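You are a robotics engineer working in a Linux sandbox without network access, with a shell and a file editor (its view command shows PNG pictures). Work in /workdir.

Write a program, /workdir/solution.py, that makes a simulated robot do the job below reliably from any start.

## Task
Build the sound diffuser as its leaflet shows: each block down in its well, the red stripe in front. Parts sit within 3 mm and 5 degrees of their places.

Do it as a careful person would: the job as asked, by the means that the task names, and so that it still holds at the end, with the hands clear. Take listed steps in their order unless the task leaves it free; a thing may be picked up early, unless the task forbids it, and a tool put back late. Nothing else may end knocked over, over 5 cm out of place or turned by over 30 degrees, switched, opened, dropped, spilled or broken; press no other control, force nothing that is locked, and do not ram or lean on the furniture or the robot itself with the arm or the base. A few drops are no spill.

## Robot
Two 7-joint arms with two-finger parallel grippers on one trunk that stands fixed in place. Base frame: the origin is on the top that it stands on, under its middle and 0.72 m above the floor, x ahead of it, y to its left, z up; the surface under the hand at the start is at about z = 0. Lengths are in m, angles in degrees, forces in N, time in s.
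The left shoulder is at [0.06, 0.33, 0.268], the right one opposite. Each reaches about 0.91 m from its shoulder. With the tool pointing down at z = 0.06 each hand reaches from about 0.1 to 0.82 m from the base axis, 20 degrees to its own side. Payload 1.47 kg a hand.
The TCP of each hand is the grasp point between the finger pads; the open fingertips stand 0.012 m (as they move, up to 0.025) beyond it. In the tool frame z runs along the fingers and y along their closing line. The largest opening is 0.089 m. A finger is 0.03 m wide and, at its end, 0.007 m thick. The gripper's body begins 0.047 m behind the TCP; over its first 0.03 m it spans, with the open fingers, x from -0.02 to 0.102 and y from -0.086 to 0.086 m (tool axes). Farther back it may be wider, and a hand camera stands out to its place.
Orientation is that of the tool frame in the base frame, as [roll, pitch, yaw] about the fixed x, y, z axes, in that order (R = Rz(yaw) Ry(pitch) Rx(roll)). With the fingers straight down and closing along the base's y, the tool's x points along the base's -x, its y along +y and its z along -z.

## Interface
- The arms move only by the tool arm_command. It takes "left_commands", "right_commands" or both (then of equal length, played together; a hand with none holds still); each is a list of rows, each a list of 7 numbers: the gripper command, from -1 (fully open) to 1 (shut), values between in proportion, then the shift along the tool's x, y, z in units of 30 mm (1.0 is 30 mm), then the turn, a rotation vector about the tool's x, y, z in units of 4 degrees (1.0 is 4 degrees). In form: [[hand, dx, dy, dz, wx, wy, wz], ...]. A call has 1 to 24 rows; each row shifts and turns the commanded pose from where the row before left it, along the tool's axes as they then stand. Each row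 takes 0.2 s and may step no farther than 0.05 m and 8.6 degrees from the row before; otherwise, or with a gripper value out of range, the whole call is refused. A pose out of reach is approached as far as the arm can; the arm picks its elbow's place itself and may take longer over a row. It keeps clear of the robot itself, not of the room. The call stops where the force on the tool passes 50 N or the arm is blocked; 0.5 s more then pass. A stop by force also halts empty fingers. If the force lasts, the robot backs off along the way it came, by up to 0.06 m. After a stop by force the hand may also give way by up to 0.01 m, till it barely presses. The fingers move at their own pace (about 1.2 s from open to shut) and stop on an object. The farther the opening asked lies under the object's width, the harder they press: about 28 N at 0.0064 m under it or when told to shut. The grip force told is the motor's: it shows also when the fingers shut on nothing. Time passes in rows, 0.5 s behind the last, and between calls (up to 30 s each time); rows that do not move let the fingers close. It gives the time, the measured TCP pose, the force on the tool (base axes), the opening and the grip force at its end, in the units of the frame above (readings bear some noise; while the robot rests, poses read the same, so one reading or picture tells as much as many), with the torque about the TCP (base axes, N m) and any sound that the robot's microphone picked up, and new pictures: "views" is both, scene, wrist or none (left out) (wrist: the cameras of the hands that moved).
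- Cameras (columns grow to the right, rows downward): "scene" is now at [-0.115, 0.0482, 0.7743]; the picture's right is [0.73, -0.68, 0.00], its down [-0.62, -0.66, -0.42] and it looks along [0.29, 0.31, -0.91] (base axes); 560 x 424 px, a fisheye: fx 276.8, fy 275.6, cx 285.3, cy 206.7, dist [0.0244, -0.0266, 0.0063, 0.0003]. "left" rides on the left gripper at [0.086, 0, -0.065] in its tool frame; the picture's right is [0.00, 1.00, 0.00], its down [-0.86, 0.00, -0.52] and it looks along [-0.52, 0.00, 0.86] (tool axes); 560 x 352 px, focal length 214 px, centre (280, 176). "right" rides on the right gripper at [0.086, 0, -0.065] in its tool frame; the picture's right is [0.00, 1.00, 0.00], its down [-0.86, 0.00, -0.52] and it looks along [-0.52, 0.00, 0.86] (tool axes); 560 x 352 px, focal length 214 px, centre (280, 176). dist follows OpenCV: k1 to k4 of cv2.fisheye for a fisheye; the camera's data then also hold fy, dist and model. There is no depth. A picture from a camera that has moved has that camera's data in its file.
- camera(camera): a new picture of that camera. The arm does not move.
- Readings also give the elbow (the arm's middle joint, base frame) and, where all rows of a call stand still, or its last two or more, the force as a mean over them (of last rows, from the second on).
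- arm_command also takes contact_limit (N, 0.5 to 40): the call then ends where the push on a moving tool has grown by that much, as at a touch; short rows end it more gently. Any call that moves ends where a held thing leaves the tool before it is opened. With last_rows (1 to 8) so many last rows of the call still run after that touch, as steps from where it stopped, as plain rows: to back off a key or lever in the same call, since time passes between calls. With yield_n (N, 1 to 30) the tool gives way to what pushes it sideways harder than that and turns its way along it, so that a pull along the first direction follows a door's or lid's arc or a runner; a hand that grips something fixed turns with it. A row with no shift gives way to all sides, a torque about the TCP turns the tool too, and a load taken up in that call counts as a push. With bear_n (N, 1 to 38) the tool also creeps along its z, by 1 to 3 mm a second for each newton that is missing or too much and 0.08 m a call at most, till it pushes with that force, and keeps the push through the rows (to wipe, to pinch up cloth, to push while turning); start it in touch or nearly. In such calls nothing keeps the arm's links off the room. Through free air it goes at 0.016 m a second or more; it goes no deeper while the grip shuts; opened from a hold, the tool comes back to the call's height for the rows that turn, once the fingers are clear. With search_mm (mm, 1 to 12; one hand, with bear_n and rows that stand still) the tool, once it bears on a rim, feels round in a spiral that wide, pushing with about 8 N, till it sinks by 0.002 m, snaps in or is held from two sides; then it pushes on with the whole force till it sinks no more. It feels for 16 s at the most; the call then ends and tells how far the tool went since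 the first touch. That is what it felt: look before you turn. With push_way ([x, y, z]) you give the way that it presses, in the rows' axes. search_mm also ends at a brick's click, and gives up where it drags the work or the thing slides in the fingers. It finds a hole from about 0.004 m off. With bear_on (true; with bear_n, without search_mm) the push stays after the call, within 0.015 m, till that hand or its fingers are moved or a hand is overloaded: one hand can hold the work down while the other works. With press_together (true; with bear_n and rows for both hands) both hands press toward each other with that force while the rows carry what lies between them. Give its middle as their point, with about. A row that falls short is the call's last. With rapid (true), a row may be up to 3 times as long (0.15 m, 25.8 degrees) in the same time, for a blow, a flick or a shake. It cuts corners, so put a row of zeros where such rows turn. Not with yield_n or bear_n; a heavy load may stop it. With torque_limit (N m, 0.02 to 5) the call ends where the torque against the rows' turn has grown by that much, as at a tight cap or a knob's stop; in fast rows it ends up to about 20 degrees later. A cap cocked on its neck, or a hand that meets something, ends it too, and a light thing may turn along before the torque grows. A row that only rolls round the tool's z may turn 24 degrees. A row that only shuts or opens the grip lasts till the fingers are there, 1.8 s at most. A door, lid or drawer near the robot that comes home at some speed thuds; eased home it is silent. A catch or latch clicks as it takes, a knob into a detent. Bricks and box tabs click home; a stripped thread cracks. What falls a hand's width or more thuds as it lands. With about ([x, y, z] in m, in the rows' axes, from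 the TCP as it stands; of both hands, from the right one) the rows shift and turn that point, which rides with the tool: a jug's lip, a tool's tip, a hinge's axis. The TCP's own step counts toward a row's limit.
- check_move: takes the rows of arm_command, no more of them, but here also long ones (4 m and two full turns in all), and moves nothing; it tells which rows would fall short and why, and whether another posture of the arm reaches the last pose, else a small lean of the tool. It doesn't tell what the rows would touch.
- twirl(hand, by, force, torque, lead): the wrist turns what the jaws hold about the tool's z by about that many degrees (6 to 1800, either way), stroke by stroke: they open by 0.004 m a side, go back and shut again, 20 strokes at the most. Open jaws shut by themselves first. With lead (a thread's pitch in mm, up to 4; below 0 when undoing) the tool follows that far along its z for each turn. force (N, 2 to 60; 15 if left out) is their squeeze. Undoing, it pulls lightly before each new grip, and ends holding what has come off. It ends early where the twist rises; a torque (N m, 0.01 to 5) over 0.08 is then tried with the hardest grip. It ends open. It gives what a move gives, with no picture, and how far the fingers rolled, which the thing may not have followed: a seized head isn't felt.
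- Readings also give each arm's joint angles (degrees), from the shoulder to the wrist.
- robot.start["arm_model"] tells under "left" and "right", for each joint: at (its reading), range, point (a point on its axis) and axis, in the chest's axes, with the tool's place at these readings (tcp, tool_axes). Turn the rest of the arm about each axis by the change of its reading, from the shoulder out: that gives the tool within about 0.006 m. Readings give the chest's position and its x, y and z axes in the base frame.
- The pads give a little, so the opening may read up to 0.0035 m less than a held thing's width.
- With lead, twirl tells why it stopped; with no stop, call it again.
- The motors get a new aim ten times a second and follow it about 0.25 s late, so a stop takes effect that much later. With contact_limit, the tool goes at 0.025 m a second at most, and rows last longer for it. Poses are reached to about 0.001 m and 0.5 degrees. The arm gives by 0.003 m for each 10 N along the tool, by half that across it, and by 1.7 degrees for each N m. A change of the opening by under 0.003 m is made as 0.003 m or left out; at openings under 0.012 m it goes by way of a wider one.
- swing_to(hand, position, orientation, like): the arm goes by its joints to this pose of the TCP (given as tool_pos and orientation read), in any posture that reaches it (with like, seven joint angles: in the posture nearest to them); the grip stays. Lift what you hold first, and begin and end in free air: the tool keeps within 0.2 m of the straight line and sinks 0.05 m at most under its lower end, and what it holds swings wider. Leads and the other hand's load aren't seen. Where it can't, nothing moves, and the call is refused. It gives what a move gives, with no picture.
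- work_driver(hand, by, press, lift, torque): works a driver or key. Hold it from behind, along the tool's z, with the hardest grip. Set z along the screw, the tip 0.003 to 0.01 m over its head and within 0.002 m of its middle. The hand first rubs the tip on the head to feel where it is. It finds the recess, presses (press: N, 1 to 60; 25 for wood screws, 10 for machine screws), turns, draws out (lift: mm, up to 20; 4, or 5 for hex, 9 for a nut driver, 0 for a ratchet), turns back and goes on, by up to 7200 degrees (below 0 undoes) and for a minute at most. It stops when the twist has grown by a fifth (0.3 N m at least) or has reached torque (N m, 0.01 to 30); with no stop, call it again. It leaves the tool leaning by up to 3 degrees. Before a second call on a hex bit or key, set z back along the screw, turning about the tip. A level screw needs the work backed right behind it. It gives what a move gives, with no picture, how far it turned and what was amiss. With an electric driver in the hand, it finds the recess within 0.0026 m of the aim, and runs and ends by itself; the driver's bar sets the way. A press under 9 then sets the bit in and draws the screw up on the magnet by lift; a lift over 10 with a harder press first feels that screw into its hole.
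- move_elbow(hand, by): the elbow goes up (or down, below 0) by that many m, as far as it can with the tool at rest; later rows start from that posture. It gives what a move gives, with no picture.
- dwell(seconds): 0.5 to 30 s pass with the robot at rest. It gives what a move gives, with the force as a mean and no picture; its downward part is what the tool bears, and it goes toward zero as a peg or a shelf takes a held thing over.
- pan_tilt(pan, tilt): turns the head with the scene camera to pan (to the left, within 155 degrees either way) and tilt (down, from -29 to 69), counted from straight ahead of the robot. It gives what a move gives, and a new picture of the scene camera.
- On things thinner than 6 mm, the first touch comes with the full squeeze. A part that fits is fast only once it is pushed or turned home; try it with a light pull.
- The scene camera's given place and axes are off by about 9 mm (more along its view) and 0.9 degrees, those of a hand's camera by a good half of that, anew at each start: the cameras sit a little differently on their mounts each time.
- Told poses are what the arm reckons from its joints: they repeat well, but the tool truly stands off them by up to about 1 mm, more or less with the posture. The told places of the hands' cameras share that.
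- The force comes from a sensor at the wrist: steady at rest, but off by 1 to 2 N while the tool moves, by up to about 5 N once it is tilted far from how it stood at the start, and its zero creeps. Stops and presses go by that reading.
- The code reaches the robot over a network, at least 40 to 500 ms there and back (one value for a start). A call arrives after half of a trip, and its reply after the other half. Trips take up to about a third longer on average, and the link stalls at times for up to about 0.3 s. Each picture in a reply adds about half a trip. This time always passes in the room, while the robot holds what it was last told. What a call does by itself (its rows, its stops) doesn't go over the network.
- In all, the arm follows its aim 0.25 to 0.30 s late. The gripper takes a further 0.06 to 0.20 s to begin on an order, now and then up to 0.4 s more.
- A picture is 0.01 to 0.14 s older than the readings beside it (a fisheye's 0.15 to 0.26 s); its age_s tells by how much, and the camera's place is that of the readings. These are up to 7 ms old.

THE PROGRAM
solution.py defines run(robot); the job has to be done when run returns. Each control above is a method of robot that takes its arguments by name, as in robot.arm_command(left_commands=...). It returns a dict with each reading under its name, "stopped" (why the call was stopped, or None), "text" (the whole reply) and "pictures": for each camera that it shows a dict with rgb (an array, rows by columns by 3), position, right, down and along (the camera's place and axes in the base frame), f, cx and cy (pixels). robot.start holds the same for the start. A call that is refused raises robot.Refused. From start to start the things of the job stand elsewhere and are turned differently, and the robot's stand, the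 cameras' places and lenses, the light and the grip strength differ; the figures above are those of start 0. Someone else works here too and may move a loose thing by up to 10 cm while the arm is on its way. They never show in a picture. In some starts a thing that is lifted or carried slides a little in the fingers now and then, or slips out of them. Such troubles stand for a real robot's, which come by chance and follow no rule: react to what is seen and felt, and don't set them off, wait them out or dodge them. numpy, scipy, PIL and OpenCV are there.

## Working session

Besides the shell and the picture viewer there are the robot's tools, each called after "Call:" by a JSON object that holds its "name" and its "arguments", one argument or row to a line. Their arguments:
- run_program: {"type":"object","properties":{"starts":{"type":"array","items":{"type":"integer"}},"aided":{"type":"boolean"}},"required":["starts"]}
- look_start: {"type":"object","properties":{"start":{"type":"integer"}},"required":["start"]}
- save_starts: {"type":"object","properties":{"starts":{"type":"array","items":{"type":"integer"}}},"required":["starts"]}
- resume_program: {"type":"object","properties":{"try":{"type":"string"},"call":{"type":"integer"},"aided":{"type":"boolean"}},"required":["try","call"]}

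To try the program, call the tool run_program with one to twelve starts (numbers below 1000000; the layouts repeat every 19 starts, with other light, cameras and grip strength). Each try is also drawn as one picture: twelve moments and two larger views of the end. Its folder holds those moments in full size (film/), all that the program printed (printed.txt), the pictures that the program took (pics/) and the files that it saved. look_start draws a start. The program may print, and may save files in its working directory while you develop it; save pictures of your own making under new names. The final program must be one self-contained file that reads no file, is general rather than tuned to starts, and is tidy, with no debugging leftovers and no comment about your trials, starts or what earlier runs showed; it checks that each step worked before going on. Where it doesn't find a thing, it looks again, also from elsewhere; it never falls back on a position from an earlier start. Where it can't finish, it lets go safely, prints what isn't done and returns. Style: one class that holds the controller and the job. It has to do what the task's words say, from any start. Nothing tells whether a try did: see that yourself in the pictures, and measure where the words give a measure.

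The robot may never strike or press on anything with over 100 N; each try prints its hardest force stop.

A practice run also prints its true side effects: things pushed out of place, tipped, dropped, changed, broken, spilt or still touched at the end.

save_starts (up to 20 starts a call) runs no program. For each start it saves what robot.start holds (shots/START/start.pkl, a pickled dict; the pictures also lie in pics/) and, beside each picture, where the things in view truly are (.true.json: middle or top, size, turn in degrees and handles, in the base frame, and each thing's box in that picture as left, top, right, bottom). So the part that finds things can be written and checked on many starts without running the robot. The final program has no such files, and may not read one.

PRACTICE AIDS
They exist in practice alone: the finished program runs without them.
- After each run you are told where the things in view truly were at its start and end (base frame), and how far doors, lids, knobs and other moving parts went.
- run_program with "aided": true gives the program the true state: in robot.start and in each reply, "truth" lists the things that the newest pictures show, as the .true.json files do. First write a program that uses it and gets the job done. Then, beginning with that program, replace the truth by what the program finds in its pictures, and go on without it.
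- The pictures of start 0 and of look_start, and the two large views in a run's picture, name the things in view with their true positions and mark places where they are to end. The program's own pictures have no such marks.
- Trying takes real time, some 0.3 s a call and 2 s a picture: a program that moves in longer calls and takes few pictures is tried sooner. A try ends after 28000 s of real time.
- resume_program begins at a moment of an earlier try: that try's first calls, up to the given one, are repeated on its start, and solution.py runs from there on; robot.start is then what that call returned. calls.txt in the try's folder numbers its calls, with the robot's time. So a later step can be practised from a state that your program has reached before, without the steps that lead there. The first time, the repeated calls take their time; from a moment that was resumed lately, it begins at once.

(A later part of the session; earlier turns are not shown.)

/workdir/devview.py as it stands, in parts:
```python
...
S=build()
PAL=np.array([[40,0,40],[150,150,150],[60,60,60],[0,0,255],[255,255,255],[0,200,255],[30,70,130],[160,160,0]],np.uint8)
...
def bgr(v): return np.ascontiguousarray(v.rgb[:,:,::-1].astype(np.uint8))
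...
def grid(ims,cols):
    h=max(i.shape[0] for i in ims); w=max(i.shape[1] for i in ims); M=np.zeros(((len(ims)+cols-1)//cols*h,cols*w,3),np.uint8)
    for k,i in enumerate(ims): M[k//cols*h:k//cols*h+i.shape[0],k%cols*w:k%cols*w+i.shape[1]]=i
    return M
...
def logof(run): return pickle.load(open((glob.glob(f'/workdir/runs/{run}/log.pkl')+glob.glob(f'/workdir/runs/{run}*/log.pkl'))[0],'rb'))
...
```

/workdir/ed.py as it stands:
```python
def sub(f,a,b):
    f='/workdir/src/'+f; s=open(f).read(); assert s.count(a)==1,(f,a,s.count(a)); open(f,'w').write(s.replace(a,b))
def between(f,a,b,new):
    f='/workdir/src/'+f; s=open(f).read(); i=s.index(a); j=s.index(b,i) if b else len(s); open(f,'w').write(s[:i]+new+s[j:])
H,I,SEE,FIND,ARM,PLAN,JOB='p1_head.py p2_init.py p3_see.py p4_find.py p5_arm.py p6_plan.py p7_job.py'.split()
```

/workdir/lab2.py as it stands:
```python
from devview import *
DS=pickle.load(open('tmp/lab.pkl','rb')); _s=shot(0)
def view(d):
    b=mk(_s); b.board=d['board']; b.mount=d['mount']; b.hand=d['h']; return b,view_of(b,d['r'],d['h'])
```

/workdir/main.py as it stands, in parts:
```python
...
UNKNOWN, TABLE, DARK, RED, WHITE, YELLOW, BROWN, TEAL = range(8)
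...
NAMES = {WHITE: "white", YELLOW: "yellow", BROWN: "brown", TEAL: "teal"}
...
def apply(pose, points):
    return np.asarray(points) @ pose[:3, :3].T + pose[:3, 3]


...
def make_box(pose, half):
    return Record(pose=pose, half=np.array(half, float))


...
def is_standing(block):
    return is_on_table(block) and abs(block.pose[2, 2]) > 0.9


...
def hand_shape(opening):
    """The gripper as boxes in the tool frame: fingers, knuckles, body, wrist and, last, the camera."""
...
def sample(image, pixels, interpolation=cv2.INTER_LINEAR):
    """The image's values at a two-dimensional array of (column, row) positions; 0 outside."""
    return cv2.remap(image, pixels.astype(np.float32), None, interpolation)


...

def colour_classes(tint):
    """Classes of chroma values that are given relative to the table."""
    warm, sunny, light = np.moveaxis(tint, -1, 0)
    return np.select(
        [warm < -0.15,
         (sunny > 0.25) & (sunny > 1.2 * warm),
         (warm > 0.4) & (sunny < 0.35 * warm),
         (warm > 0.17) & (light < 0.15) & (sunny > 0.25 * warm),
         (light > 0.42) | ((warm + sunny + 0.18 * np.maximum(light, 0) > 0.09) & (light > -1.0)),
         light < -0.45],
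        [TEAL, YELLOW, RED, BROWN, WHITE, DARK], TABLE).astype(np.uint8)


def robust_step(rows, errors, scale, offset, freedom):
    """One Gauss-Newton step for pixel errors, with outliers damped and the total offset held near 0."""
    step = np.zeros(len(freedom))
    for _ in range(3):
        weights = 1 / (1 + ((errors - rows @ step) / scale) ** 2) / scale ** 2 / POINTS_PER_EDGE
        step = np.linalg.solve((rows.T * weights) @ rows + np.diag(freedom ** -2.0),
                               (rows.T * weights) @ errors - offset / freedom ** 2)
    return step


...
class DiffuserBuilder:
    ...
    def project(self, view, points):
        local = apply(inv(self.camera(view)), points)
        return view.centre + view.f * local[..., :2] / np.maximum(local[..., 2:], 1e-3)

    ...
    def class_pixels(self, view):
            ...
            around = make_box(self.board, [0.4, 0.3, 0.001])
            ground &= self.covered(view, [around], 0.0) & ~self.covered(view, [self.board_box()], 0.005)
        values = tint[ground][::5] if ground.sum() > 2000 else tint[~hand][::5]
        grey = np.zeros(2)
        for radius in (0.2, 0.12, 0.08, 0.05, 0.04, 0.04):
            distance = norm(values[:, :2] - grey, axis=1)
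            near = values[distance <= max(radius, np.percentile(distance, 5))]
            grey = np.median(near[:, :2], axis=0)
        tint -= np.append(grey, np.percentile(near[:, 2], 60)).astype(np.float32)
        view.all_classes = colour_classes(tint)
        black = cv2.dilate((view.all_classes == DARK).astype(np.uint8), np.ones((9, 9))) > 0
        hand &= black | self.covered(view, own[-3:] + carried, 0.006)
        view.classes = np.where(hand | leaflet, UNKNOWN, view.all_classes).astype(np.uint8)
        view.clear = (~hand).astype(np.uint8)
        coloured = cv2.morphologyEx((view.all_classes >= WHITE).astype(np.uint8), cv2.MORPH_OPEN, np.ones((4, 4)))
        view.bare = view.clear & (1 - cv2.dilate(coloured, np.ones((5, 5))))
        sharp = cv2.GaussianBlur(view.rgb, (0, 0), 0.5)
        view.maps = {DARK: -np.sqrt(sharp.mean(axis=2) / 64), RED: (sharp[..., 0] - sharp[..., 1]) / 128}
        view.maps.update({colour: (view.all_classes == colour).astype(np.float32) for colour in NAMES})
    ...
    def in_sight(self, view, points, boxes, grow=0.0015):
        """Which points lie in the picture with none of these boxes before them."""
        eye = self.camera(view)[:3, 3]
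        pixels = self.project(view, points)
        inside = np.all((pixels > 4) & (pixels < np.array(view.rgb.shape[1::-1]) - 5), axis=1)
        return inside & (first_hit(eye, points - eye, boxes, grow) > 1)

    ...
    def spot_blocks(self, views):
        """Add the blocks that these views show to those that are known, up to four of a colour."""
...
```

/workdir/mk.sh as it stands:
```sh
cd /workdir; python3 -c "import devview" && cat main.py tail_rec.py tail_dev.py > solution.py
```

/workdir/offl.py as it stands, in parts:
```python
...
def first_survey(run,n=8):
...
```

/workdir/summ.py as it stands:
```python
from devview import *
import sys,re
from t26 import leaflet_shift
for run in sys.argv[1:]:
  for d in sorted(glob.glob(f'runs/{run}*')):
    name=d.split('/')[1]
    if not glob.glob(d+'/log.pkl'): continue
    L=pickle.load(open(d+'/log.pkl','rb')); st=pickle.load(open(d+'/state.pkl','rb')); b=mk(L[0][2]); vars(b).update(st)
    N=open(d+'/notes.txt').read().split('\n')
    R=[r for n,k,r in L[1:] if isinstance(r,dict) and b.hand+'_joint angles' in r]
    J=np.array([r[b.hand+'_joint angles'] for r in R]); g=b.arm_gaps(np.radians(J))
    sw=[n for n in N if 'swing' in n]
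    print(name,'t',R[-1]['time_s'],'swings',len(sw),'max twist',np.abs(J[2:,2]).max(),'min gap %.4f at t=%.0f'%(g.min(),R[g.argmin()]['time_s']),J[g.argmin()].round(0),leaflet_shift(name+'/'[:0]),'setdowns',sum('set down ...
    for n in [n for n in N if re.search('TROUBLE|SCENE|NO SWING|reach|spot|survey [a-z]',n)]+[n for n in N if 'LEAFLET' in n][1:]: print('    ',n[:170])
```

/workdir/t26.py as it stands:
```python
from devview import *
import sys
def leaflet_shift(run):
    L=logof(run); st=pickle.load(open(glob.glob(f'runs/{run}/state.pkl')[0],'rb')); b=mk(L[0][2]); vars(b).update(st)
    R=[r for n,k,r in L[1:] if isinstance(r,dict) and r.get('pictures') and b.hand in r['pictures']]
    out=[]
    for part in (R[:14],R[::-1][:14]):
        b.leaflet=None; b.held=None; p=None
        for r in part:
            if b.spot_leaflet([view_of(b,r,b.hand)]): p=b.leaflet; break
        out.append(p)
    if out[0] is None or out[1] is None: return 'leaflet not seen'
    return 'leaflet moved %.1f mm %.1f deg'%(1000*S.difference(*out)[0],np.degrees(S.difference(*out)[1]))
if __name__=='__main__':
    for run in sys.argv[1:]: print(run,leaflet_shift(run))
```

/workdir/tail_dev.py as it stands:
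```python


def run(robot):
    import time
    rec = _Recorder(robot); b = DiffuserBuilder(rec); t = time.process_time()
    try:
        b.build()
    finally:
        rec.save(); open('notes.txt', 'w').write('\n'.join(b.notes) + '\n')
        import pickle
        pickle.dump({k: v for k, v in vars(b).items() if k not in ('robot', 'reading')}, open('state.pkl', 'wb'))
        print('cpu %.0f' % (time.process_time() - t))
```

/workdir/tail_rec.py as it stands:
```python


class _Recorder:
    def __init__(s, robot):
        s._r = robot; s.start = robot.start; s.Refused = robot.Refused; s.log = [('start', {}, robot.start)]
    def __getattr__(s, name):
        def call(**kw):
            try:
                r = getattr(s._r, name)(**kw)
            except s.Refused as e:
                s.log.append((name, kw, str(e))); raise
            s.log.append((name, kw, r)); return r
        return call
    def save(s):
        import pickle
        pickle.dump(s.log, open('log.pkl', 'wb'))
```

View /workdir/tmp.png

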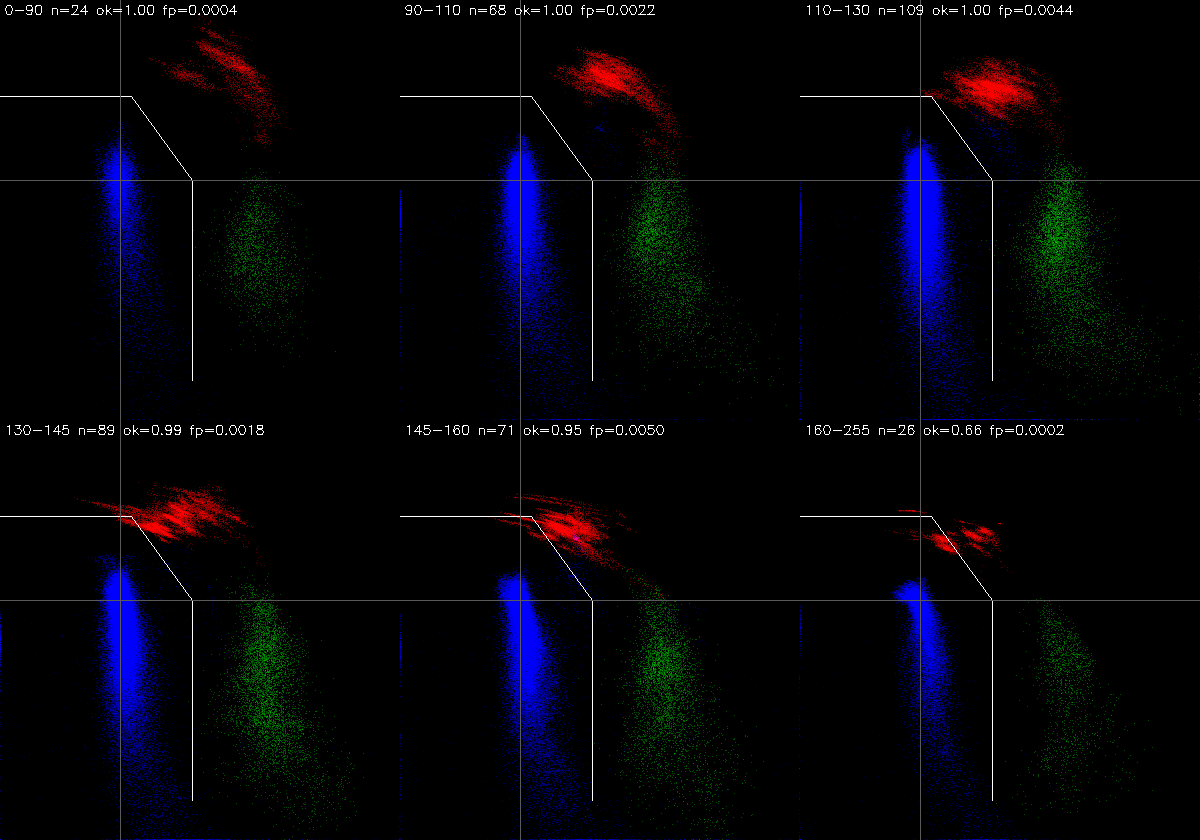

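```bash
cd /workdir; python3 - <<'EOF'
from ed import *
between(H,'def colour_classes','def robust_step','''def colour_classes(tint, table):
    """Classes of chroma values against that of the table. The brighter that is, the less white can outshine it."""
    warm, sunny, light = np.moveaxis(tint - np.float32(table), -1, 0)
    shine = np.maximum(light, 0) / (0.07 + 0.3 * (np.log(255) - table[2]))
    return np.select(
        [warm < -0.15,
         (sunny > 0.25) & (sunny > 1.2 * warm),
         (warm > 0.4) & (sunny < 0.35 * warm),
         (warm > 0.17) & (light < 0.15) & (sunny > 0.25 * warm),
         (shine > 1) | ((warm + sunny + 0.07 * shine > 0.09) & (light > -1.0)),
         light < -0.45],
        [TEAL, YELLOW, RED, BROWN, WHITE, DARK], TABLE).astype(np.uint8)


''')
sub(SEE,'''        tint -= np.append(grey, np.percentile(near[:, 2], 60)).astype(np.float32)
        view.all_classes = colour_classes(tint)
''','''        view.all_classes = colour_classes(tint, [*grey, np.percentile(near[:, 2], 60)])
''')
EOF
cat > lab3.py <<'EOF'
from lab2 import *
import collections
R=collections.defaultdict(list)
for i,d in enumerate(DS):
    b,v=view(d); L=d['L']; C=v.all_classes
    for name,m,ok in [('table',L==1,np.isin(C,(S.TABLE,S.DARK))),('table!dark',L==1,C!=S.DARK),('board',L==2,np.isin(C,(S.DARK,S.RED,S.WHITE)))]+[(S.NAMES[c]+t,L==c+o,C==c) for c in S.NAMES for t,o in ((' side',0),(' top',4))]:
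        if m.sum()>80: R[name].append((round(float(ok[m].mean()),2),d['s'],i))
    P=S.apply(d['board'],np.c_[np.linspace(-.06,.06,20),np.full(20,-.095),np.full(20,S.RIM)]); k=b.in_sight(v,P,d['K']+[S.make_box(v.tool@p.pose,p.half) for p in S.hand_shape(0.0887)[:-1]],.006)
    if k.sum()>8: R['stripe'].append((round(float((S.sample(C,b.project(v,P[k])[None],cv2.INTER_NEAREST)==S.RED).mean()),2),d['s'],i))
for n,r in R.items(): print(n,len(r),'%.3f'%np.mean([x[0] for x in r]),sorted(r)[:7])
EOF
python3 lab3.py
```

```text
table 437 0.992 [(0.8, 9, 18), (0.85, 2004, 66), (0.88, 2023, 104), (0.88, 2042, 142), (0.88, 2061, 180), (0.88, 2080, 217), (0.9, 2008, 75)]
table!dark 437 0.877 [(0.48, 1006, 411), (0.49, 2062, 183), (0.53, 10, 275), (0.53, 10, 315), (0.56, 10, 276), (0.57, 18, 355), (0.58, 10, 21)]
board 437 0.998 [(0.84, 2001, 61), (0.94, 2077, 212), (0.95, 1004, 395), (0.95, 2081, 219), (0.97, 2045, 149), (0.97, 2059, 177), (0.98, 12, 25)]
white top 377 1.000 [(1.0, 0, 0), (1.0, 0, 1), (1.0, 1, 2), (1.0, 1, 3), (1.0, 1, 237), (1.0, 1, 238), (1.0, 1, 239)]
yellow side 436 0.999 [(0.88, 7, 298), (0.95, 2021, 100), (0.96, 8, 306), (0.98, 5, 262), (0.98, 7, 300), (0.98, 11, 283), (0.98, 15, 339)]
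yellow top 433 1.000 [(0.95, 1001, 372), (1.0, 0, 0), (1.0, 0, 1), (1.0, 1, 2), (1.0, 1, 3), (1.0, 1, 237), (1.0, 1, 238)]
brown side 436 0.987 [(0.7, 12, 24), (0.75, 1000, 38), (0.76, 2027, 113), (0.8, 1001, 41), (0.84, 2084, 225), (0.85, 1008, 422), (0.86, 2065, 188)]
brown top 414 0.989 [(0.0, 4, 292), (0.0, 1001, 372), (0.1, 7, 300), (0.19, 14, 331), (0.36, 5, 268), (0.93, 12, 25), (0.96, 5, 262)]
teal side 425 0.999 [(0.74, 9, 18), (0.95, 2004, 66), (0.96, 1001, 369), (0.99, 2, 246), (0.99, 6, 12), (0.99, 13, 321), (0.99, 1002, 379)]
teal top 361 1.000 [(0.95, 4, 292), (1.0, 0, 0), (1.0, 0, 1), (1.0, 1, 2), (1.0, 1, 3), (1.0, 1, 237), (1.0, 1, 238)]
stripe 397 1.000 [(1.0, 0, 0), (1.0, 0, 1), (1.0, 1, 2), (1.0, 1, 3), (1.0, 1, 237), (1.0, 1, 238), (1.0, 1, 239)]
white side 349 0.987 [(0.66, 1006, 409), (0.67, 18, 353), (0.71, 2023, 105), (0.73, 2009, 76), (0.75, 2076, 209), (0.83, 2047, 152), (0.84, 10, 274)]
```

```bash
cd /workdir; python3 - <<'EOF'
from lab2 import *
ims=[]
for i,lab in [(292,10),(372,10),(300,10),(331,10),(24,6),(409,4),(105,4),(61,2)]:
    d=DS[i]; b,v=view(d); bad=(d['L']==lab)&(v.all_classes!=({10:6,2:2}.get(lab,lab))); r,c=np.nonzero(bad); r,c=int(np.median(r)),int(np.median(c)); r=np.clip(r,50,302); c=np.clip(c,50,510)
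    cut=lambda im:cv2.resize(im[r-50:r+50,c-50:c+50],None,fx=2,fy=2,interpolation=cv2.INTER_NEAREST)
    ims.append(np.vstack([cut(bgr(v)),cut(PAL[v.all_classes])]))
cv2.imwrite('tmp.png',grid(ims,8))
EOF
```

```text
(no output)
```

View /workdir/tmp.png

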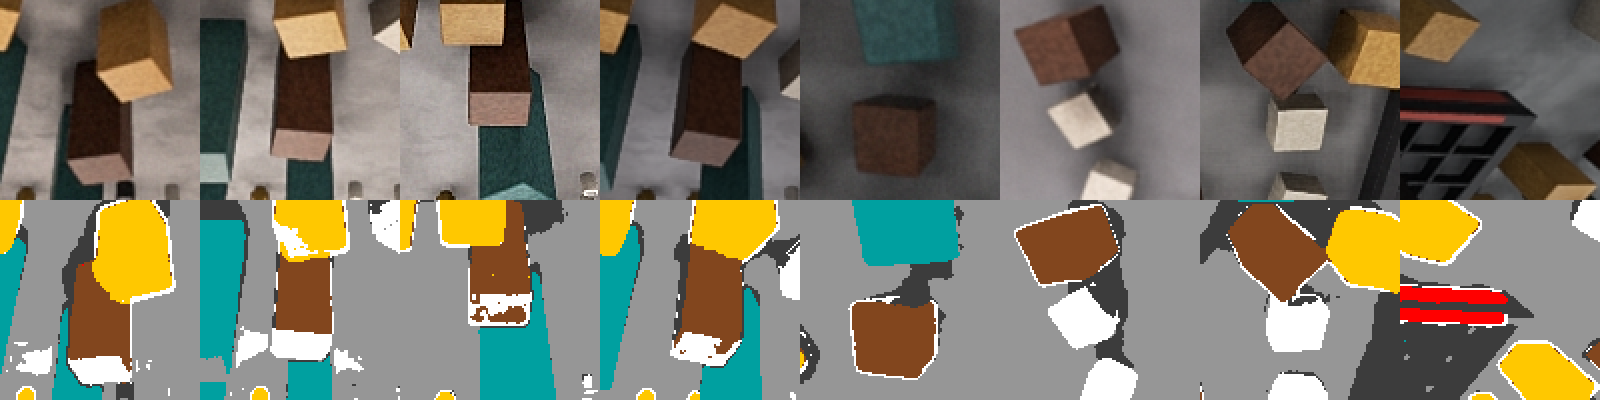

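```bash
cd /workdir; python3 - <<'EOF'
from offl import *
for s in range(1000,1010):
    b,V,ok,lf=first_survey(f'023_start{s}'); b.spot_blocks(V)
    print(s,ok,lf,len(b.blocks),sum(S.is_standing(k) for k in b.blocks),'min share',[round(min(k.share for k in b.blocks if k.colour==c),2) for c in S.NAMES])
EOF
bash mk.sh
```

```text
1000 True True 16 16 min share [np.float64(0.72), np.float64(0.91), np.float64(0.98), np.float64(0.94)]
1001 True True 16 16 min share [np.float64(0.85), np.float64(0.94), np.float64(0.78), np.float64(0.77)]
1002 True True 16 16 min share [np.float64(0.76), np.float64(0.85), np.float64(0.89), np.float64(0.86)]
1003 True True 16 16 min share [np.float64(0.69), np.float64(0.89), np.float64(0.95), np.float64(0.7)]
1004 True False 16 16 min share [np.float64(0.7), np.float64(0.87), np.float64(0.97), np.float64(0.84)]
1005 True True 16 16 min share [np.float64(0.7), np.float64(0.86), np.float64(0.96), np.float64(0.91)]
1006 True True 16 16 min share [np.float64(0.72), np.float64(0.88), np.float64(0.88), np.float64(0.87)]
1007 True True 16 16 min share [np.float64(0.78), np.float64(0.89), np.float64(0.92), np.float64(0.78)]
1008 True True 16 16 min share [np.float64(0.82), np.float64(0.9), np.float64(0.91), np.float64(0.92)]
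1009 True True 16 16 min share [np.float64(0.74), np.float64(0.93), np.float64(0.97), np.float64(0.97)]
```

Call:
{"name": "run_program", "arguments": {
  "starts": [1002,1004,1006,1007],
  "aided": true
}}

```text
start 1002: the program ran to its end; ended at 614 s after 297 calls; force stops 0; side effects: none; picture: runs/029_start1002/film.png
truly, at the start (base frame, m): diffuser board middle [0.458, 0.38, 0.019], turned 90.0 degrees; white diffuser block middle [0.651, 0.325, 0.015], turned 117.0 degrees; white diffuser block middle [0.554, 0.546, 0.015], turned 100.0 degrees; white diffuser block middle [0.558, 0.143, 0.015], turned 68.0 degrees; white diffuser block middle [0.604, 0.685, 0.015], turned 91.0 degrees; yellow diffuser block middle [0.485, 0.233, 0.026], turned 66.0 degrees; yellow diffuser block middle [0.672, 0.452, 0.026], turned -95.0 degrees; yellow diffuser block middle [0.398, 0.227, 0.026], turned 75.0 degrees; yellow diffuser block middle [0.468, 0.581, 0.026], turned 66.0 degrees; brown diffuser block middle [0.476, 0.138, 0.037], turned 76.0 degrees; brown diffuser block middle [0.39, 0.531, 0.037], turned 110.0 degrees; brown diffuser block middle [0.663, 0.166, 0.037], turned 71.0 degrees; brown diffuser block middle [0.498, 0.646, 0.037], turned 94.0 degrees; teal diffuser block middle [0.398, 0.144, 0.048], turned 95.0 degrees; teal diffuser block middle [0.502, 0.066, 0.048], turned 114.0 degrees; teal diffuser block middle [0.382, 0.631, 0.048], turned 120.0 degrees
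truly, at the end (base frame, m): diffuser board middle [0.458, 0.38, 0.019], turned 90.0 degrees; white diffuser block middle [0.492, 0.314, 0.041], turned 180.0 degrees; white diffuser block middle [0.536, 0.446, 0.041], turned 0.0 degrees; white diffuser block middle [0.404, 0.402, 0.041], turned 90.0 degrees; white diffuser block middle [0.448, 0.358, 0.041], turned 90.0 degrees; yellow diffuser block middle [0.536, 0.358, 0.052], turned 90.0 degrees; yellow diffuser block middle [0.492, 0.402, 0.052], turned -90.0 degrees; yellow diffuser block middle [0.404, 0.314, 0.052], turned 90.0 degrees; yellow diffuser block middle [0.448, 0.446, 0.052], turned -90.0 degrees; brown diffuser block middle [0.448, 0.314, 0.063], turned 90.0 degrees; brown diffuser block middle [0.404, 0.446, 0.063], turned 0.0 degrees; brown diffuser block middle [0.536, 0.402, 0.063], turned 0.0 degrees; brown diffuser block middle [0.492, 0.358, 0.063], turned 90.0 degrees; teal diffuser block middle [0.536, 0.314, 0.074], turned 180.0 degrees; teal diffuser block middle [0.448, 0.402, 0.074], turned 90.0 degrees; teal diffuser block middle [0.492, 0.446, 0.074], turned 0.0 degrees
Done: all 16 blocks are down in their wells.
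cpu 43

start 1004: the program ran to its end; ended at 1060 s after 496 calls; force stops 0; side effects: none; picture: runs/029_start1004/film.png
truly, at the start (base frame, m): diffuser board middle [0.369, -0.432, 0.019], turned -91.0 degrees; white diffuser block middle [0.194, -0.363, 0.015], turned -75.0 degrees; white diffuser block middle [0.166, -0.584, 0.015], turned -75.0 degrees; white diffuser block middle [0.203, -0.299, 0.015], turned -100.0 degrees; white diffuser block middle [0.395, -0.779, 0.015], turned -128.0 degrees; yellow diffuser block middle [0.34, -0.255, 0.026], turned -114.0 degrees; yellow diffuser block middle [0.188, -0.514, 0.026], turned -119.0 degrees; yellow diffuser block middle [0.464, -0.28, 0.026], turned 20.0 degrees; yellow diffuser block middle [0.276, -0.579, 0.026], turned -90.0 degrees; brown diffuser block middle [0.366, -0.17, 0.037], turned -109.0 degrees; brown diffuser block middle [0.46, -0.596, 0.037], turned -94.0 degrees; brown diffuser block middle [0.212, -0.203, 0.037], turned 172.0 degrees; brown diffuser block middle [0.375, -0.694, 0.037], turned 129.0 degrees; teal diffuser block middle [0.458, -0.185, 0.048], turned -100.0 degrees; teal diffuser block middle [0.358, -0.09, 0.048], turned -52.0 degrees; teal diffuser block middle [0.462, -0.68, 0.048], turned -103.0 degrees
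truly, at the end (base frame, m): diffuser board middle [0.369, -0.432, 0.019], turned -91.0 degrees; white diffuser block middle [0.336, -0.366, 0.041], turned 179.0 degrees; white diffuser block middle [0.29, -0.497, 0.041], turned -1.0 degrees; white diffuser block middle [0.424, -0.456, 0.041], turned 179.0 degrees; white diffuser block middle [0.38, -0.41, 0.041], turned 179.0 degrees; yellow diffuser block middle [0.292, -0.409, 0.052], turned 179.0 degrees; yellow diffuser block middle [0.425, -0.367, 0.052], turned -91.0 degrees; yellow diffuser block middle [0.379, -0.499, 0.052], turned 179.0 degrees; yellow diffuser block middle [0.336, -0.454, 0.052], turned -1.0 degrees; brown diffuser block middle [0.422, -0.499, 0.063], turned -1.0 degrees; brown diffuser block middle [0.291, -0.453, 0.063], turned 0.0 degrees; brown diffuser block middle [0.381, -0.366, 0.063], turned 89.0 degrees; brown diffuser block middle [0.336, -0.41, 0.063], turned 179.0 degrees; teal diffuser block middle [0.424, -0.411, 0.074], turned 179.0 degrees; teal diffuser block middle [0.293, -0.365, 0.074], turned -91.0 degrees; teal diffuser block middle [0.38, -0.455, 0.074], turned -91.0 degrees
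Trying again: no white block can be taken.
Done: all 16 blocks are down in their wells.
cpu 127

start 1006: the program ran to its end; ended at 747 s after 316 calls; force stops 0; side effects: none; picture: runs/029_start1006/film.png
truly, at the start (base frame, m): diffuser board middle [0.498, 0.393, 0.019], turned -90.0 degrees; white diffuser block middle [0.678, 0.261, 0.015], turned 60.0 degrees; white diffuser block middle [0.564, 0.605, 0.015], turned 130.0 degrees; white diffuser block middle [0.683, 0.187, 0.015], turned 111.0 degrees; white diffuser block middle [0.611, 0.729, 0.015], turned 103.0 degrees; yellow diffuser block middle [0.485, 0.235, 0.026], turned -104.0 degrees; yellow diffuser block middle [0.674, 0.462, 0.026], turned 94.0 degrees; yellow diffuser block middle [0.419, 0.234, 0.026], turned 90.0 degrees; yellow diffuser block middle [0.493, 0.572, 0.026], turned 82.0 degrees; brown diffuser block middle [0.517, 0.153, 0.037], turned -72.0 degrees; brown diffuser block middle [0.423, 0.549, 0.037], turned -160.0 degrees; brown diffuser block middle [0.667, 0.12, 0.037], turned 99.0 degrees; brown diffuser block middle [0.496, 0.633, 0.037], turned 101.0 degrees; teal diffuser block middle [0.444, 0.166, 0.048], turned 91.0 degrees; teal diffuser block middle [0.514, 0.036, 0.048], turned 86.0 degrees; teal diffuser block middle [0.403, 0.622, 0.048], turned 104.0 degrees
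truly, at the end (base frame, m): diffuser board middle [0.498, 0.393, 0.019], turned -90.0 degrees; white diffuser block middle [0.552, 0.37, 0.041], turned 89.0 degrees; white diffuser block middle [0.42, 0.328, 0.041], turned 180.0 degrees; white diffuser block middle [0.465, 0.459, 0.041], turned 90.0 degrees; white diffuser block middle [0.508, 0.414, 0.041], turned 0.0 degrees; yellow diffuser block middle [0.553, 0.458, 0.052], turned -90.0 degrees; yellow diffuser block middle [0.464, 0.371, 0.052], turned 90.0 degrees; yellow diffuser block middle [0.508, 0.327, 0.052], turned 90.0 degrees; yellow diffuser block middle [0.42, 0.416, 0.052], turned 90.0 degrees; brown diffuser block middle [0.552, 0.327, 0.063], turned -90.0 degrees; brown diffuser block middle [0.509, 0.459, 0.063], turned -91.0 degrees; brown diffuser block middle [0.464, 0.416, 0.063], turned 90.0 degrees; brown diffuser block middle [0.42, 0.372, 0.063], turned 89.0 degrees; teal diffuser block middle [0.421, 0.46, 0.074], turned 90.0 degrees; teal diffuser block middle [0.508, 0.371, 0.074], turned 179.0 degrees; teal diffuser block middle [0.464, 0.327, 0.074], turned 89.0 degrees
Trying again: the board is not where it was.
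Trying again: the board is not where it was.
Done: all 16 blocks are down in their wells.
cpu 55

start 1007: the program ran to its end; ended at 809 s after 377 calls; force stops 0; side effects: none; picture: runs/029_start1007/film.png
truly, at the start (base frame, m): diffuser board middle [0.484, 0.367, 0.019], turned 87.0 degrees; white diffuser block middle [0.693, 0.285, 0.015], turned 169.0 degrees; white diffuser block middle [0.655, 0.55, 0.015], turned 127.0 degrees; white diffuser block middle [0.609, 0.195, 0.015], turned 108.0 degrees; white diffuser block middle [0.709, 0.673, 0.015], turned 85.0 degrees; yellow diffuser block middle [0.482, 0.196, 0.026], turned 46.0 degrees; yellow diffuser block middle [0.685, 0.476, 0.026], turned -49.0 degrees; yellow diffuser block middle [0.414, 0.223, 0.026], turned 86.0 degrees; yellow diffuser block middle [0.503, 0.533, 0.026], turned 81.0 degrees; brown diffuser block middle [0.509, 0.118, 0.037], turned 83.0 degrees; brown diffuser block middle [0.429, 0.544, 0.037], turned 79.0 degrees; brown diffuser block middle [0.66, 0.076, 0.037], turned 92.0 degrees; brown diffuser block middle [0.511, 0.612, 0.037], turned 68.0 degrees; teal diffuser block middle [0.384, 0.157, 0.048], turned 110.0 degrees; teal diffuser block middle [0.501, 0.027, 0.048], turned 91.0 degrees; teal diffuser block middle [0.416, 0.607, 0.048], turned 100.0 degrees
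truly, at the end (base frame, m): diffuser board middle [0.484, 0.367, 0.019], turned 87.0 degrees; white diffuser block middle [0.515, 0.299, 0.041], turned 177.0 degrees; white diffuser block middle [0.565, 0.429, 0.041], turned 177.0 degrees; white diffuser block middle [0.431, 0.392, 0.041], turned 87.0 degrees; white diffuser block middle [0.473, 0.346, 0.041], turned 177.0 degrees; yellow diffuser block middle [0.478, 0.434, 0.052], turned -3.0 degrees; yellow diffuser block middle [0.518, 0.387, 0.052], turned -93.0 degrees; yellow diffuser block middle [0.426, 0.304, 0.052], turned 87.0 degrees; yellow diffuser block middle [0.561, 0.341, 0.052], turned 87.0 degrees; brown diffuser block middle [0.434, 0.436, 0.063], turned 87.0 degrees; brown diffuser block middle [0.517, 0.343, 0.063], turned 87.0 degrees; brown diffuser block middle [0.563, 0.385, 0.063], turned -3.0 degrees; brown diffuser block middle [0.471, 0.302, 0.063], turned 87.0 degrees; teal diffuser block middle [0.429, 0.348, 0.074], turned 177.0 degrees; teal diffuser block middle [0.475, 0.39, 0.074], turned 87.0 degrees; teal diffuser block middle [0.521, 0.432, 0.074], turned -93.0 degrees
Trying again: the hand did not get down to the block.
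Done: all 16 blocks are down in their wells.
cpu 40
```

```bash
cd /workdir; python3 summ.py 029 2>&1 | cut -c1-200; grep -v "swing\|held\|push\|\] board" runs/029_start1004/notes.txt | sed -n 1,60p | cut -c1-130; grep -B3 -A3 TROUBLE runs/029_start1006/notes.txt | cut -c1-130; cat replay.py
```

```text
029_start1002 t 614.3 swings 17 max twist 25.3 min gap 0.0091 at t=186 [-32.  48.  -2.  78.   2.  54.  56.] leaflet moved 0.4 mm 0.1 deg setdowns 0 retries 0
029_start1004 t 1059.8 swings 33 max twist 37.6 min gap 0.1589 at t=983 [ 15.  20.  12. 116.  -6.  45.  33.] leaflet not seen setdowns 4 retries 0
     [524] TROUBLE no white block can be taken
     [552] survey w[ 0.192 -0.446  0.02 ]90 views 6 count 16
029_start1006 t 746.9 swings 10 max twist 33.8 min gap 0.0104 at t=282 [-33.  55.  -4.  66.   4.  59. -25.] leaflet moved 0.1 mm 0.1 deg setdowns 1 retries 0
     [104] TROUBLE the board is not where it was
     [107] TROUBLE the board is not where it was
     [116] SCENE [('brown', None, array([0.5 , 0.63]))]
029_start1007 t 808.6 swings 30 max twist 30.9 min gap 0.0000 at t=284 [-32.  53.   2.  76.  20.  35. -51.] leaflet moved 0.2 mm 0.0 deg setdowns 3 retries 0
     [147] TROUBLE the hand did not get down to the block
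[110] LEAFLET [ 0.516 -0.408]
[122] survey  views 15 count 16
[160] approach white at [ 0.204  -0.2972  0.015 ] moved 0.9 lean 30 heading -117
[160] take [-0.     0.     1.     0.     0.011 -0.524] 0.024 cost 0.11
[192] set down at [ 0.258 -0.672  0.015] high -1.2 lean 31
[205] approach white at [ 0.1941 -0.3628  0.015 ] moved 0.5 lean 23 heading 0
[210] drag [0.086 0.084 0.   ] at [0.0006 0.0003 0.0221] F [-1.4, 0.3, 3.6]
[212] drag [0.086 0.084 0.   ] at [0.0129 0.0114 0.022 ] F [-1.8, -1.0, 3.3]
[213] drag [0.086 0.084 0.   ] at [0.0266 0.0234 0.0217] F [-0.1, -1.1, 4.2]
[214] drag [0.086 0.084 0.   ] at [0.0374 0.0358 0.0191] F [-0.7, 0.2, -0.2]
[215] drag [0.086 0.084 0.   ] at [0.0485 0.0481 0.0149] F [-4.1, -0.6, 3.1]
[386] survey  views 14 count 15
[396] approach white at [ 0.1996 -0.3601  0.015 ] moved 0.3 lean 22 heading 25
[396] take [0.    0.    1.    0.    0.011 0.384] 0.024 cost 0.09
[420] set down at [ 0.258 -0.672  0.015] high -0.0 lean 22
[427] approach white at [ 0.1662 -0.5836  0.015 ] moved 0.6 lean 0 heading -8
[427] take [-0.     0.     1.     0.     0.014  0.   ] 0.024 cost -0.82
[459] approach white at [ 0.2598 -0.6715  0.015 ] moved 1.8 lean 0 heading -60
[459] take [0.    0.    1.    0.    0.014 0.   ] 0.024 cost -0.82
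[496] approach white at [ 0.395  -0.7791  0.015 ] moved 0.7 lean 0 heading 16
[496] take [0.    0.    1.    0.    0.014 0.   ] 0.024 cost -0.82
[524] TROUBLE no white block can be taken
[552] seated white (3, 0) dz 0.4 share 0.89 n 127
[552] seated white (0, 1) dz 0.8 share 0.99 n 110
[552] seated white (1, 2) dz 0.7 share 0.98 n 145
[552] survey w[ 0.192 -0.446  0.02 ]90 views 6 count 16
[563] approach white at [ 0.1915 -0.4455  0.02  ] moved 0.7 lean 30 heading 113
[563] take [ 0.     0.    -1.     0.     0.014  1.047] 0.024 cost 1.13
[592] set down at [ 0.258 -0.672  0.02 ] high 0.3 lean 30
[610] approach white at [ 0.2594 -0.6705  0.02  ] moved 2.0 lean 50 heading 123
[610] take [0.    0.    1.    0.    0.008 0.698] 0.024 cost 0.84
[634] set down at [ 0.258 -0.672  0.015] high -0.7 lean 40
[640] approach white at [ 0.2592 -0.6705  0.015 ] moved 1.9 lean 0 heading -60
[640] take [0.    0.    1.    0.    0.014 0.   ] 0.024 cost -0.82
[667] approach yellow at [ 0.1885 -0.5134  0.026 ] moved 0.3 lean 0 heading -65
[667] take [0.    0.    1.    0.    0.028 0.   ] 0.024 cost -1.02
[699] approach yellow at [ 0.34   -0.2544  0.026 ] moved 0.6 lean 0 heading 51
[699] take [0.    0.    1.    0.    0.028 0.   ] 0.024 cost -1.02
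[727] approach yellow at [ 0.2763 -0.579   0.026 ] moved 0.4 lean 0 heading -42
[727] take [-0.     0.     1.     0.     0.028  0.   ] 0.024 cost -1.02
[757] approach yellow at [ 0.4652 -0.2801  0.026 ] moved 0.5 lean 0 heading -78
[757] take [-0.     0.     1.     0.     0.018  0.   ] 0.024 cost -0.87
[796] approach brown at [ 0.2125 -0.2028  0.037 ] moved 0.0 lean 7 heading 41
[796] take [0.    0.    1.    0.    0.028 0.122] 0.024 cost -0.84
[822] approach brown at [ 0.3665 -0.1704  0.037 ] moved 0.1 lean 0 heading 43
[822] take [0.    0.    1.    0.    0.028 0.   ] 0.01 cost -0.67
[859] approach brown at [ 0.4606 -0.5959  0.037 ] moved 0.1 lean 0 heading -60
[859] take [-0.     0.     1.     0.     0.018  0.   ] 0.024 cost -0.87
[889] approach brown at [ 0.3755 -0.6937  0.037 ] moved 0.3 lean 0 heading -92
[889] take [0.    0.    1.    0.    0.018 0.   ] 0.024 cost -0.87
[917] approach teal at [ 0.3587 -0.0898  0.048 ] moved 0.1 lean 0 heading -91
[917] take [-0.     0.     1.     0.     0.028  0.   ] 0.024 cost -1.02
[947] approach teal at [ 0.4585 -0.1857  0.048 ] moved 0.5 lean 0 heading -30
[947] take [-0.     0.     1.     0.     0.028  0.   ] 0.024 cost -1.02
[977] approach teal at [ 0.5248 -0.0982  0.048 ] moved 0.3 lean 0 heading -29
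[977] take [-0.     0.     1.     0.     0.028  0.   ] 0.024 cost -1.02
[1007] approach teal at [ 0.4625 -0.6797  0.048 ] moved 0.1 lean 0 heading -62
[1007] take [-0.     0.     1.     0.     0.028  0.   ] 0.024 cost -1.02
[1060] seated white (3, 0) dz 0.4 share 0.96 n 81
[1060] seated white (0, 1) dz 0.3 share 1.00 n 77
[90] take [0.    0.    1.    0.    0.011 0.244] 0.01 cost -0.05
[104] held [0.1 0.1 0.8] [-0.   0.8  0. ] share 0.95 fits 10
[104] board [  0.53  76.     0.99 147.  ]
[104] TROUBLE the board is not where it was
[107] held [-0.1  0.2  0.3] [0.  0.8 0. ] share 0.98 fits 10
[107] board [  0.53  78.     0.99 147.  ]
[107] TROUBLE the board is not where it was
[116] held [ 0.3 -0.3  1.1] [ 0.  -0.8  0. ] share 0.98 fits 10
[116] SCENE [('brown', None, array([0.5 , 0.63]))]
[122] set down at [0.626 0.574 0.015] high -0.0 lean 14
"""Replay a run's own solution against its log; snapshot the state at chosen methods."""
import sys, glob, pickle, copy, importlib.util, io, contextlib, os
class Refused(Exception): pass
class End(BaseException): pass
class Rob:
    Refused=Refused
    def __init__(s,L): s.L=L; s.i=0; s.start=L[0][2]
    def __getattr__(s,name):
        def call(**kw):
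            s.i+=1
            if s.i>=len(s.L): raise End
            assert s.L[s.i][0]==name,(s.i,name,s.L[s.i][0])
            if isinstance(s.L[s.i][2],str): raise Refused(s.L[s.i][2])
            return s.L[s.i][2]
        return call
def snaps(run,methods=('check_held','survey_done','choose_grasp','confirm_seated')):
    d=glob.glob(f'/workdir/runs/{run}')[0]; f=d+'/snaps.pkl'
    if os.path.exists(f): return pickle.load(open(f,'rb'))
    spec=importlib.util.spec_from_file_location('sol',d+'/solution.py'); M=importlib.util.module_from_spec(spec); spec.loader.exec_module(M)
    rob=Rob(pickle.load(open(d+'/log.pkl','rb'))); b=getattr(M,"Stager",M.DiffuserBuilder)(rob); out=[]
    def state(): return copy.deepcopy({k:v for k,v in vars(b).items() if k not in ('robot','reading','notes','debug2') and not callable(v)})
    def hook(name):
        f=getattr(b,name)
        def g(*a,**k):
            rec=dict(name=name,i=rob.i,t=b.reading['time_s'],state=state()); out.append(rec)
            try: return f(*a,**k)
            finally: rec['after']=state(); rec['j']=rob.i
        setattr(b,name,g)
    for m in ('check_held','measure_held','survey','choose_grasp','plan_step','drag','take','insert','set_down'):
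        if hasattr(b,m): hook(m)
    with contextlib.redirect_stdout(io.StringIO()):
        try: b.build()
        except End: pass
    pickle.dump(out,open(f,'wb')); return out
if __name__=='__main__':
    for r in sys.argv[1:]: print(r,len(snaps(r)))
```

```bash
cd /workdir; sed -n 1,200p runs/029_start1004/notes.txt | grep -v swing | sed -n 2,9p | cut -c1-150; python3 - <<'EOF'
from devview import *
L=logof('029_start1004'); last=None
for i,(n,k,r) in enumerate(L):
    if isinstance(r,dict) and r.get('pictures') and 'truth' in r and r['time_s']<560:
        W=sorted((tuple(np.round(t['centre'],3).tolist()),round(t.get('tilt',0))) for t in r['truth'] if 'white' in t['name'])
        if W!=last and 150<r['time_s']<400: print(i,round(r['time_s']),W)
        last=W
R=[(i,r) for i,(n,k,r) in enumerate(L) if isinstance(r,dict) and r.get('pictures') and 155<r['time_s']<250]
print([(i,round(r['time_s'])) for i,r in R])
cv2.imwrite('tmp.png',grid([np.clip(r['pictures']['right']['rgb'][:,:,::-1]*1.5,0,255).astype(np.uint8) for i,r in R[:6]],3))
EOF
```

```text
[122] survey  views 15 count 16
[160] approach white at [ 0.204  -0.2972  0.015 ] moved 0.9 lean 30 heading -117
[160] take [-0.     0.     1.     0.     0.011 -0.524] 0.024 cost 0.11
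[186] held [-0.5 -1.7 -2.1] [ 1.3  0.  -0. ] share 1.00 fits 10
[192] set down at [ 0.258 -0.672  0.015] high -1.2 lean 31
[205] approach white at [ 0.1941 -0.3628  0.015 ] moved 0.5 lean 23 heading 0
[210] drag [0.086 0.084 0.   ] at [0.0006 0.0003 0.0221] F [-1.4, 0.3, 3.6]
[212] drag [0.086 0.084 0.   ] at [0.0129 0.0114 0.022 ] F [-1.8, -1.0, 3.3]
87 186 [((0.166, -0.584, 0.015), 0), ((0.194, -0.363, 0.015), 0), ((0.26, -0.672, 0.132), 0), ((0.395, -0.779, 0.015), 0)]
95 205 [((0.166, -0.584, 0.015), 0), ((0.193, -0.362, 0.118), 55), ((0.194, -0.363, 0.015), 0)]
107 225 [((0.166, -0.584, 0.015), 0), ((0.199, -0.36, 0.015), 0), ((0.359, -0.431, 0.281), 31), ((0.395, -0.779, 0.015), 0)]
110 230 [((0.166, -0.584, 0.015), 0), ((0.199, -0.36, 0.015), 0), ((0.278, -0.667, 0.281), 32), ((0.395, -0.779, 0.015), 0)]
112 234 [((0.166, -0.584, 0.015), 0), ((0.199, -0.36, 0.015), 0), ((0.358, -0.432, 0.281), 32)]
115 239 [((0.166, -0.584, 0.015), 0), ((0.199, -0.36, 0.015), 0), ((0.358, -0.431, 0.282), 32), ((0.395, -0.779, 0.015), 0)]
117 243 [((0.166, -0.584, 0.015), 0), ((0.199, -0.36, 0.015), 0), ((0.395, -0.779, 0.015), 0), ((0.438, -0.195, 0.281), 32)]
121 251 [((0.166, -0.584, 0.015), 0), ((0.199, -0.36, 0.015), 0), ((0.358, -0.431, 0.282), 31)]
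124 273 [((0.166, -0.584, 0.015), 0), ((0.199, -0.36, 0.015), 0), ((0.394, -0.535, 0.281), 32), ((0.395, -0.779, 0.015), 0)]
129 290 [((0.166, -0.584, 0.015), 0), ((0.199, -0.36, 0.015), 0), ((0.467, -0.179, 0.282), 32)]
136 309 [((0.166, -0.584, 0.015), 0), ((0.178, -0.563, 0.282), 32), ((0.199, -0.36, 0.015), 0)]
140 324 [((0.166, -0.584, 0.015), 0), ((0.199, -0.36, 0.015), 0), ((0.516, -0.483, 0.281), 32)]
145 341 [((0.166, -0.584, 0.015), 0), ((0.199, -0.36, 0.015), 0), ((0.32, -0.334, 0.282), 31), ((0.395, -0.779, 0.015), 0)]
150 358 [((0.166, -0.584, 0.015), 0), ((0.199, -0.36, 0.015), 0), ((0.295, -0.704, 0.281), 31), ((0.395, -0.779, 0.015), 0)]
155 373 [((0.166, -0.584, 0.015), 0), ((0.199, -0.36, 0.015), 0), ((0.395, -0.779, 0.015), 0), ((0.544, -0.304, 0.281), 31)]
159 386 [((0.166, -0.584, 0.015), 0), ((0.199, -0.36, 0.015), 0), ((0.282, -0.465, 0.281), 31)]
162 396 [((0.166, -0.584, 0.015), 0), ((0.191, -0.446, 0.02), 90), ((0.199, -0.36, 0.015), 0)]
[(73, 160), (87, 186), (95, 205), (107, 225), (110, 230), (112, 234), (115, 239), (117, 243)]
```

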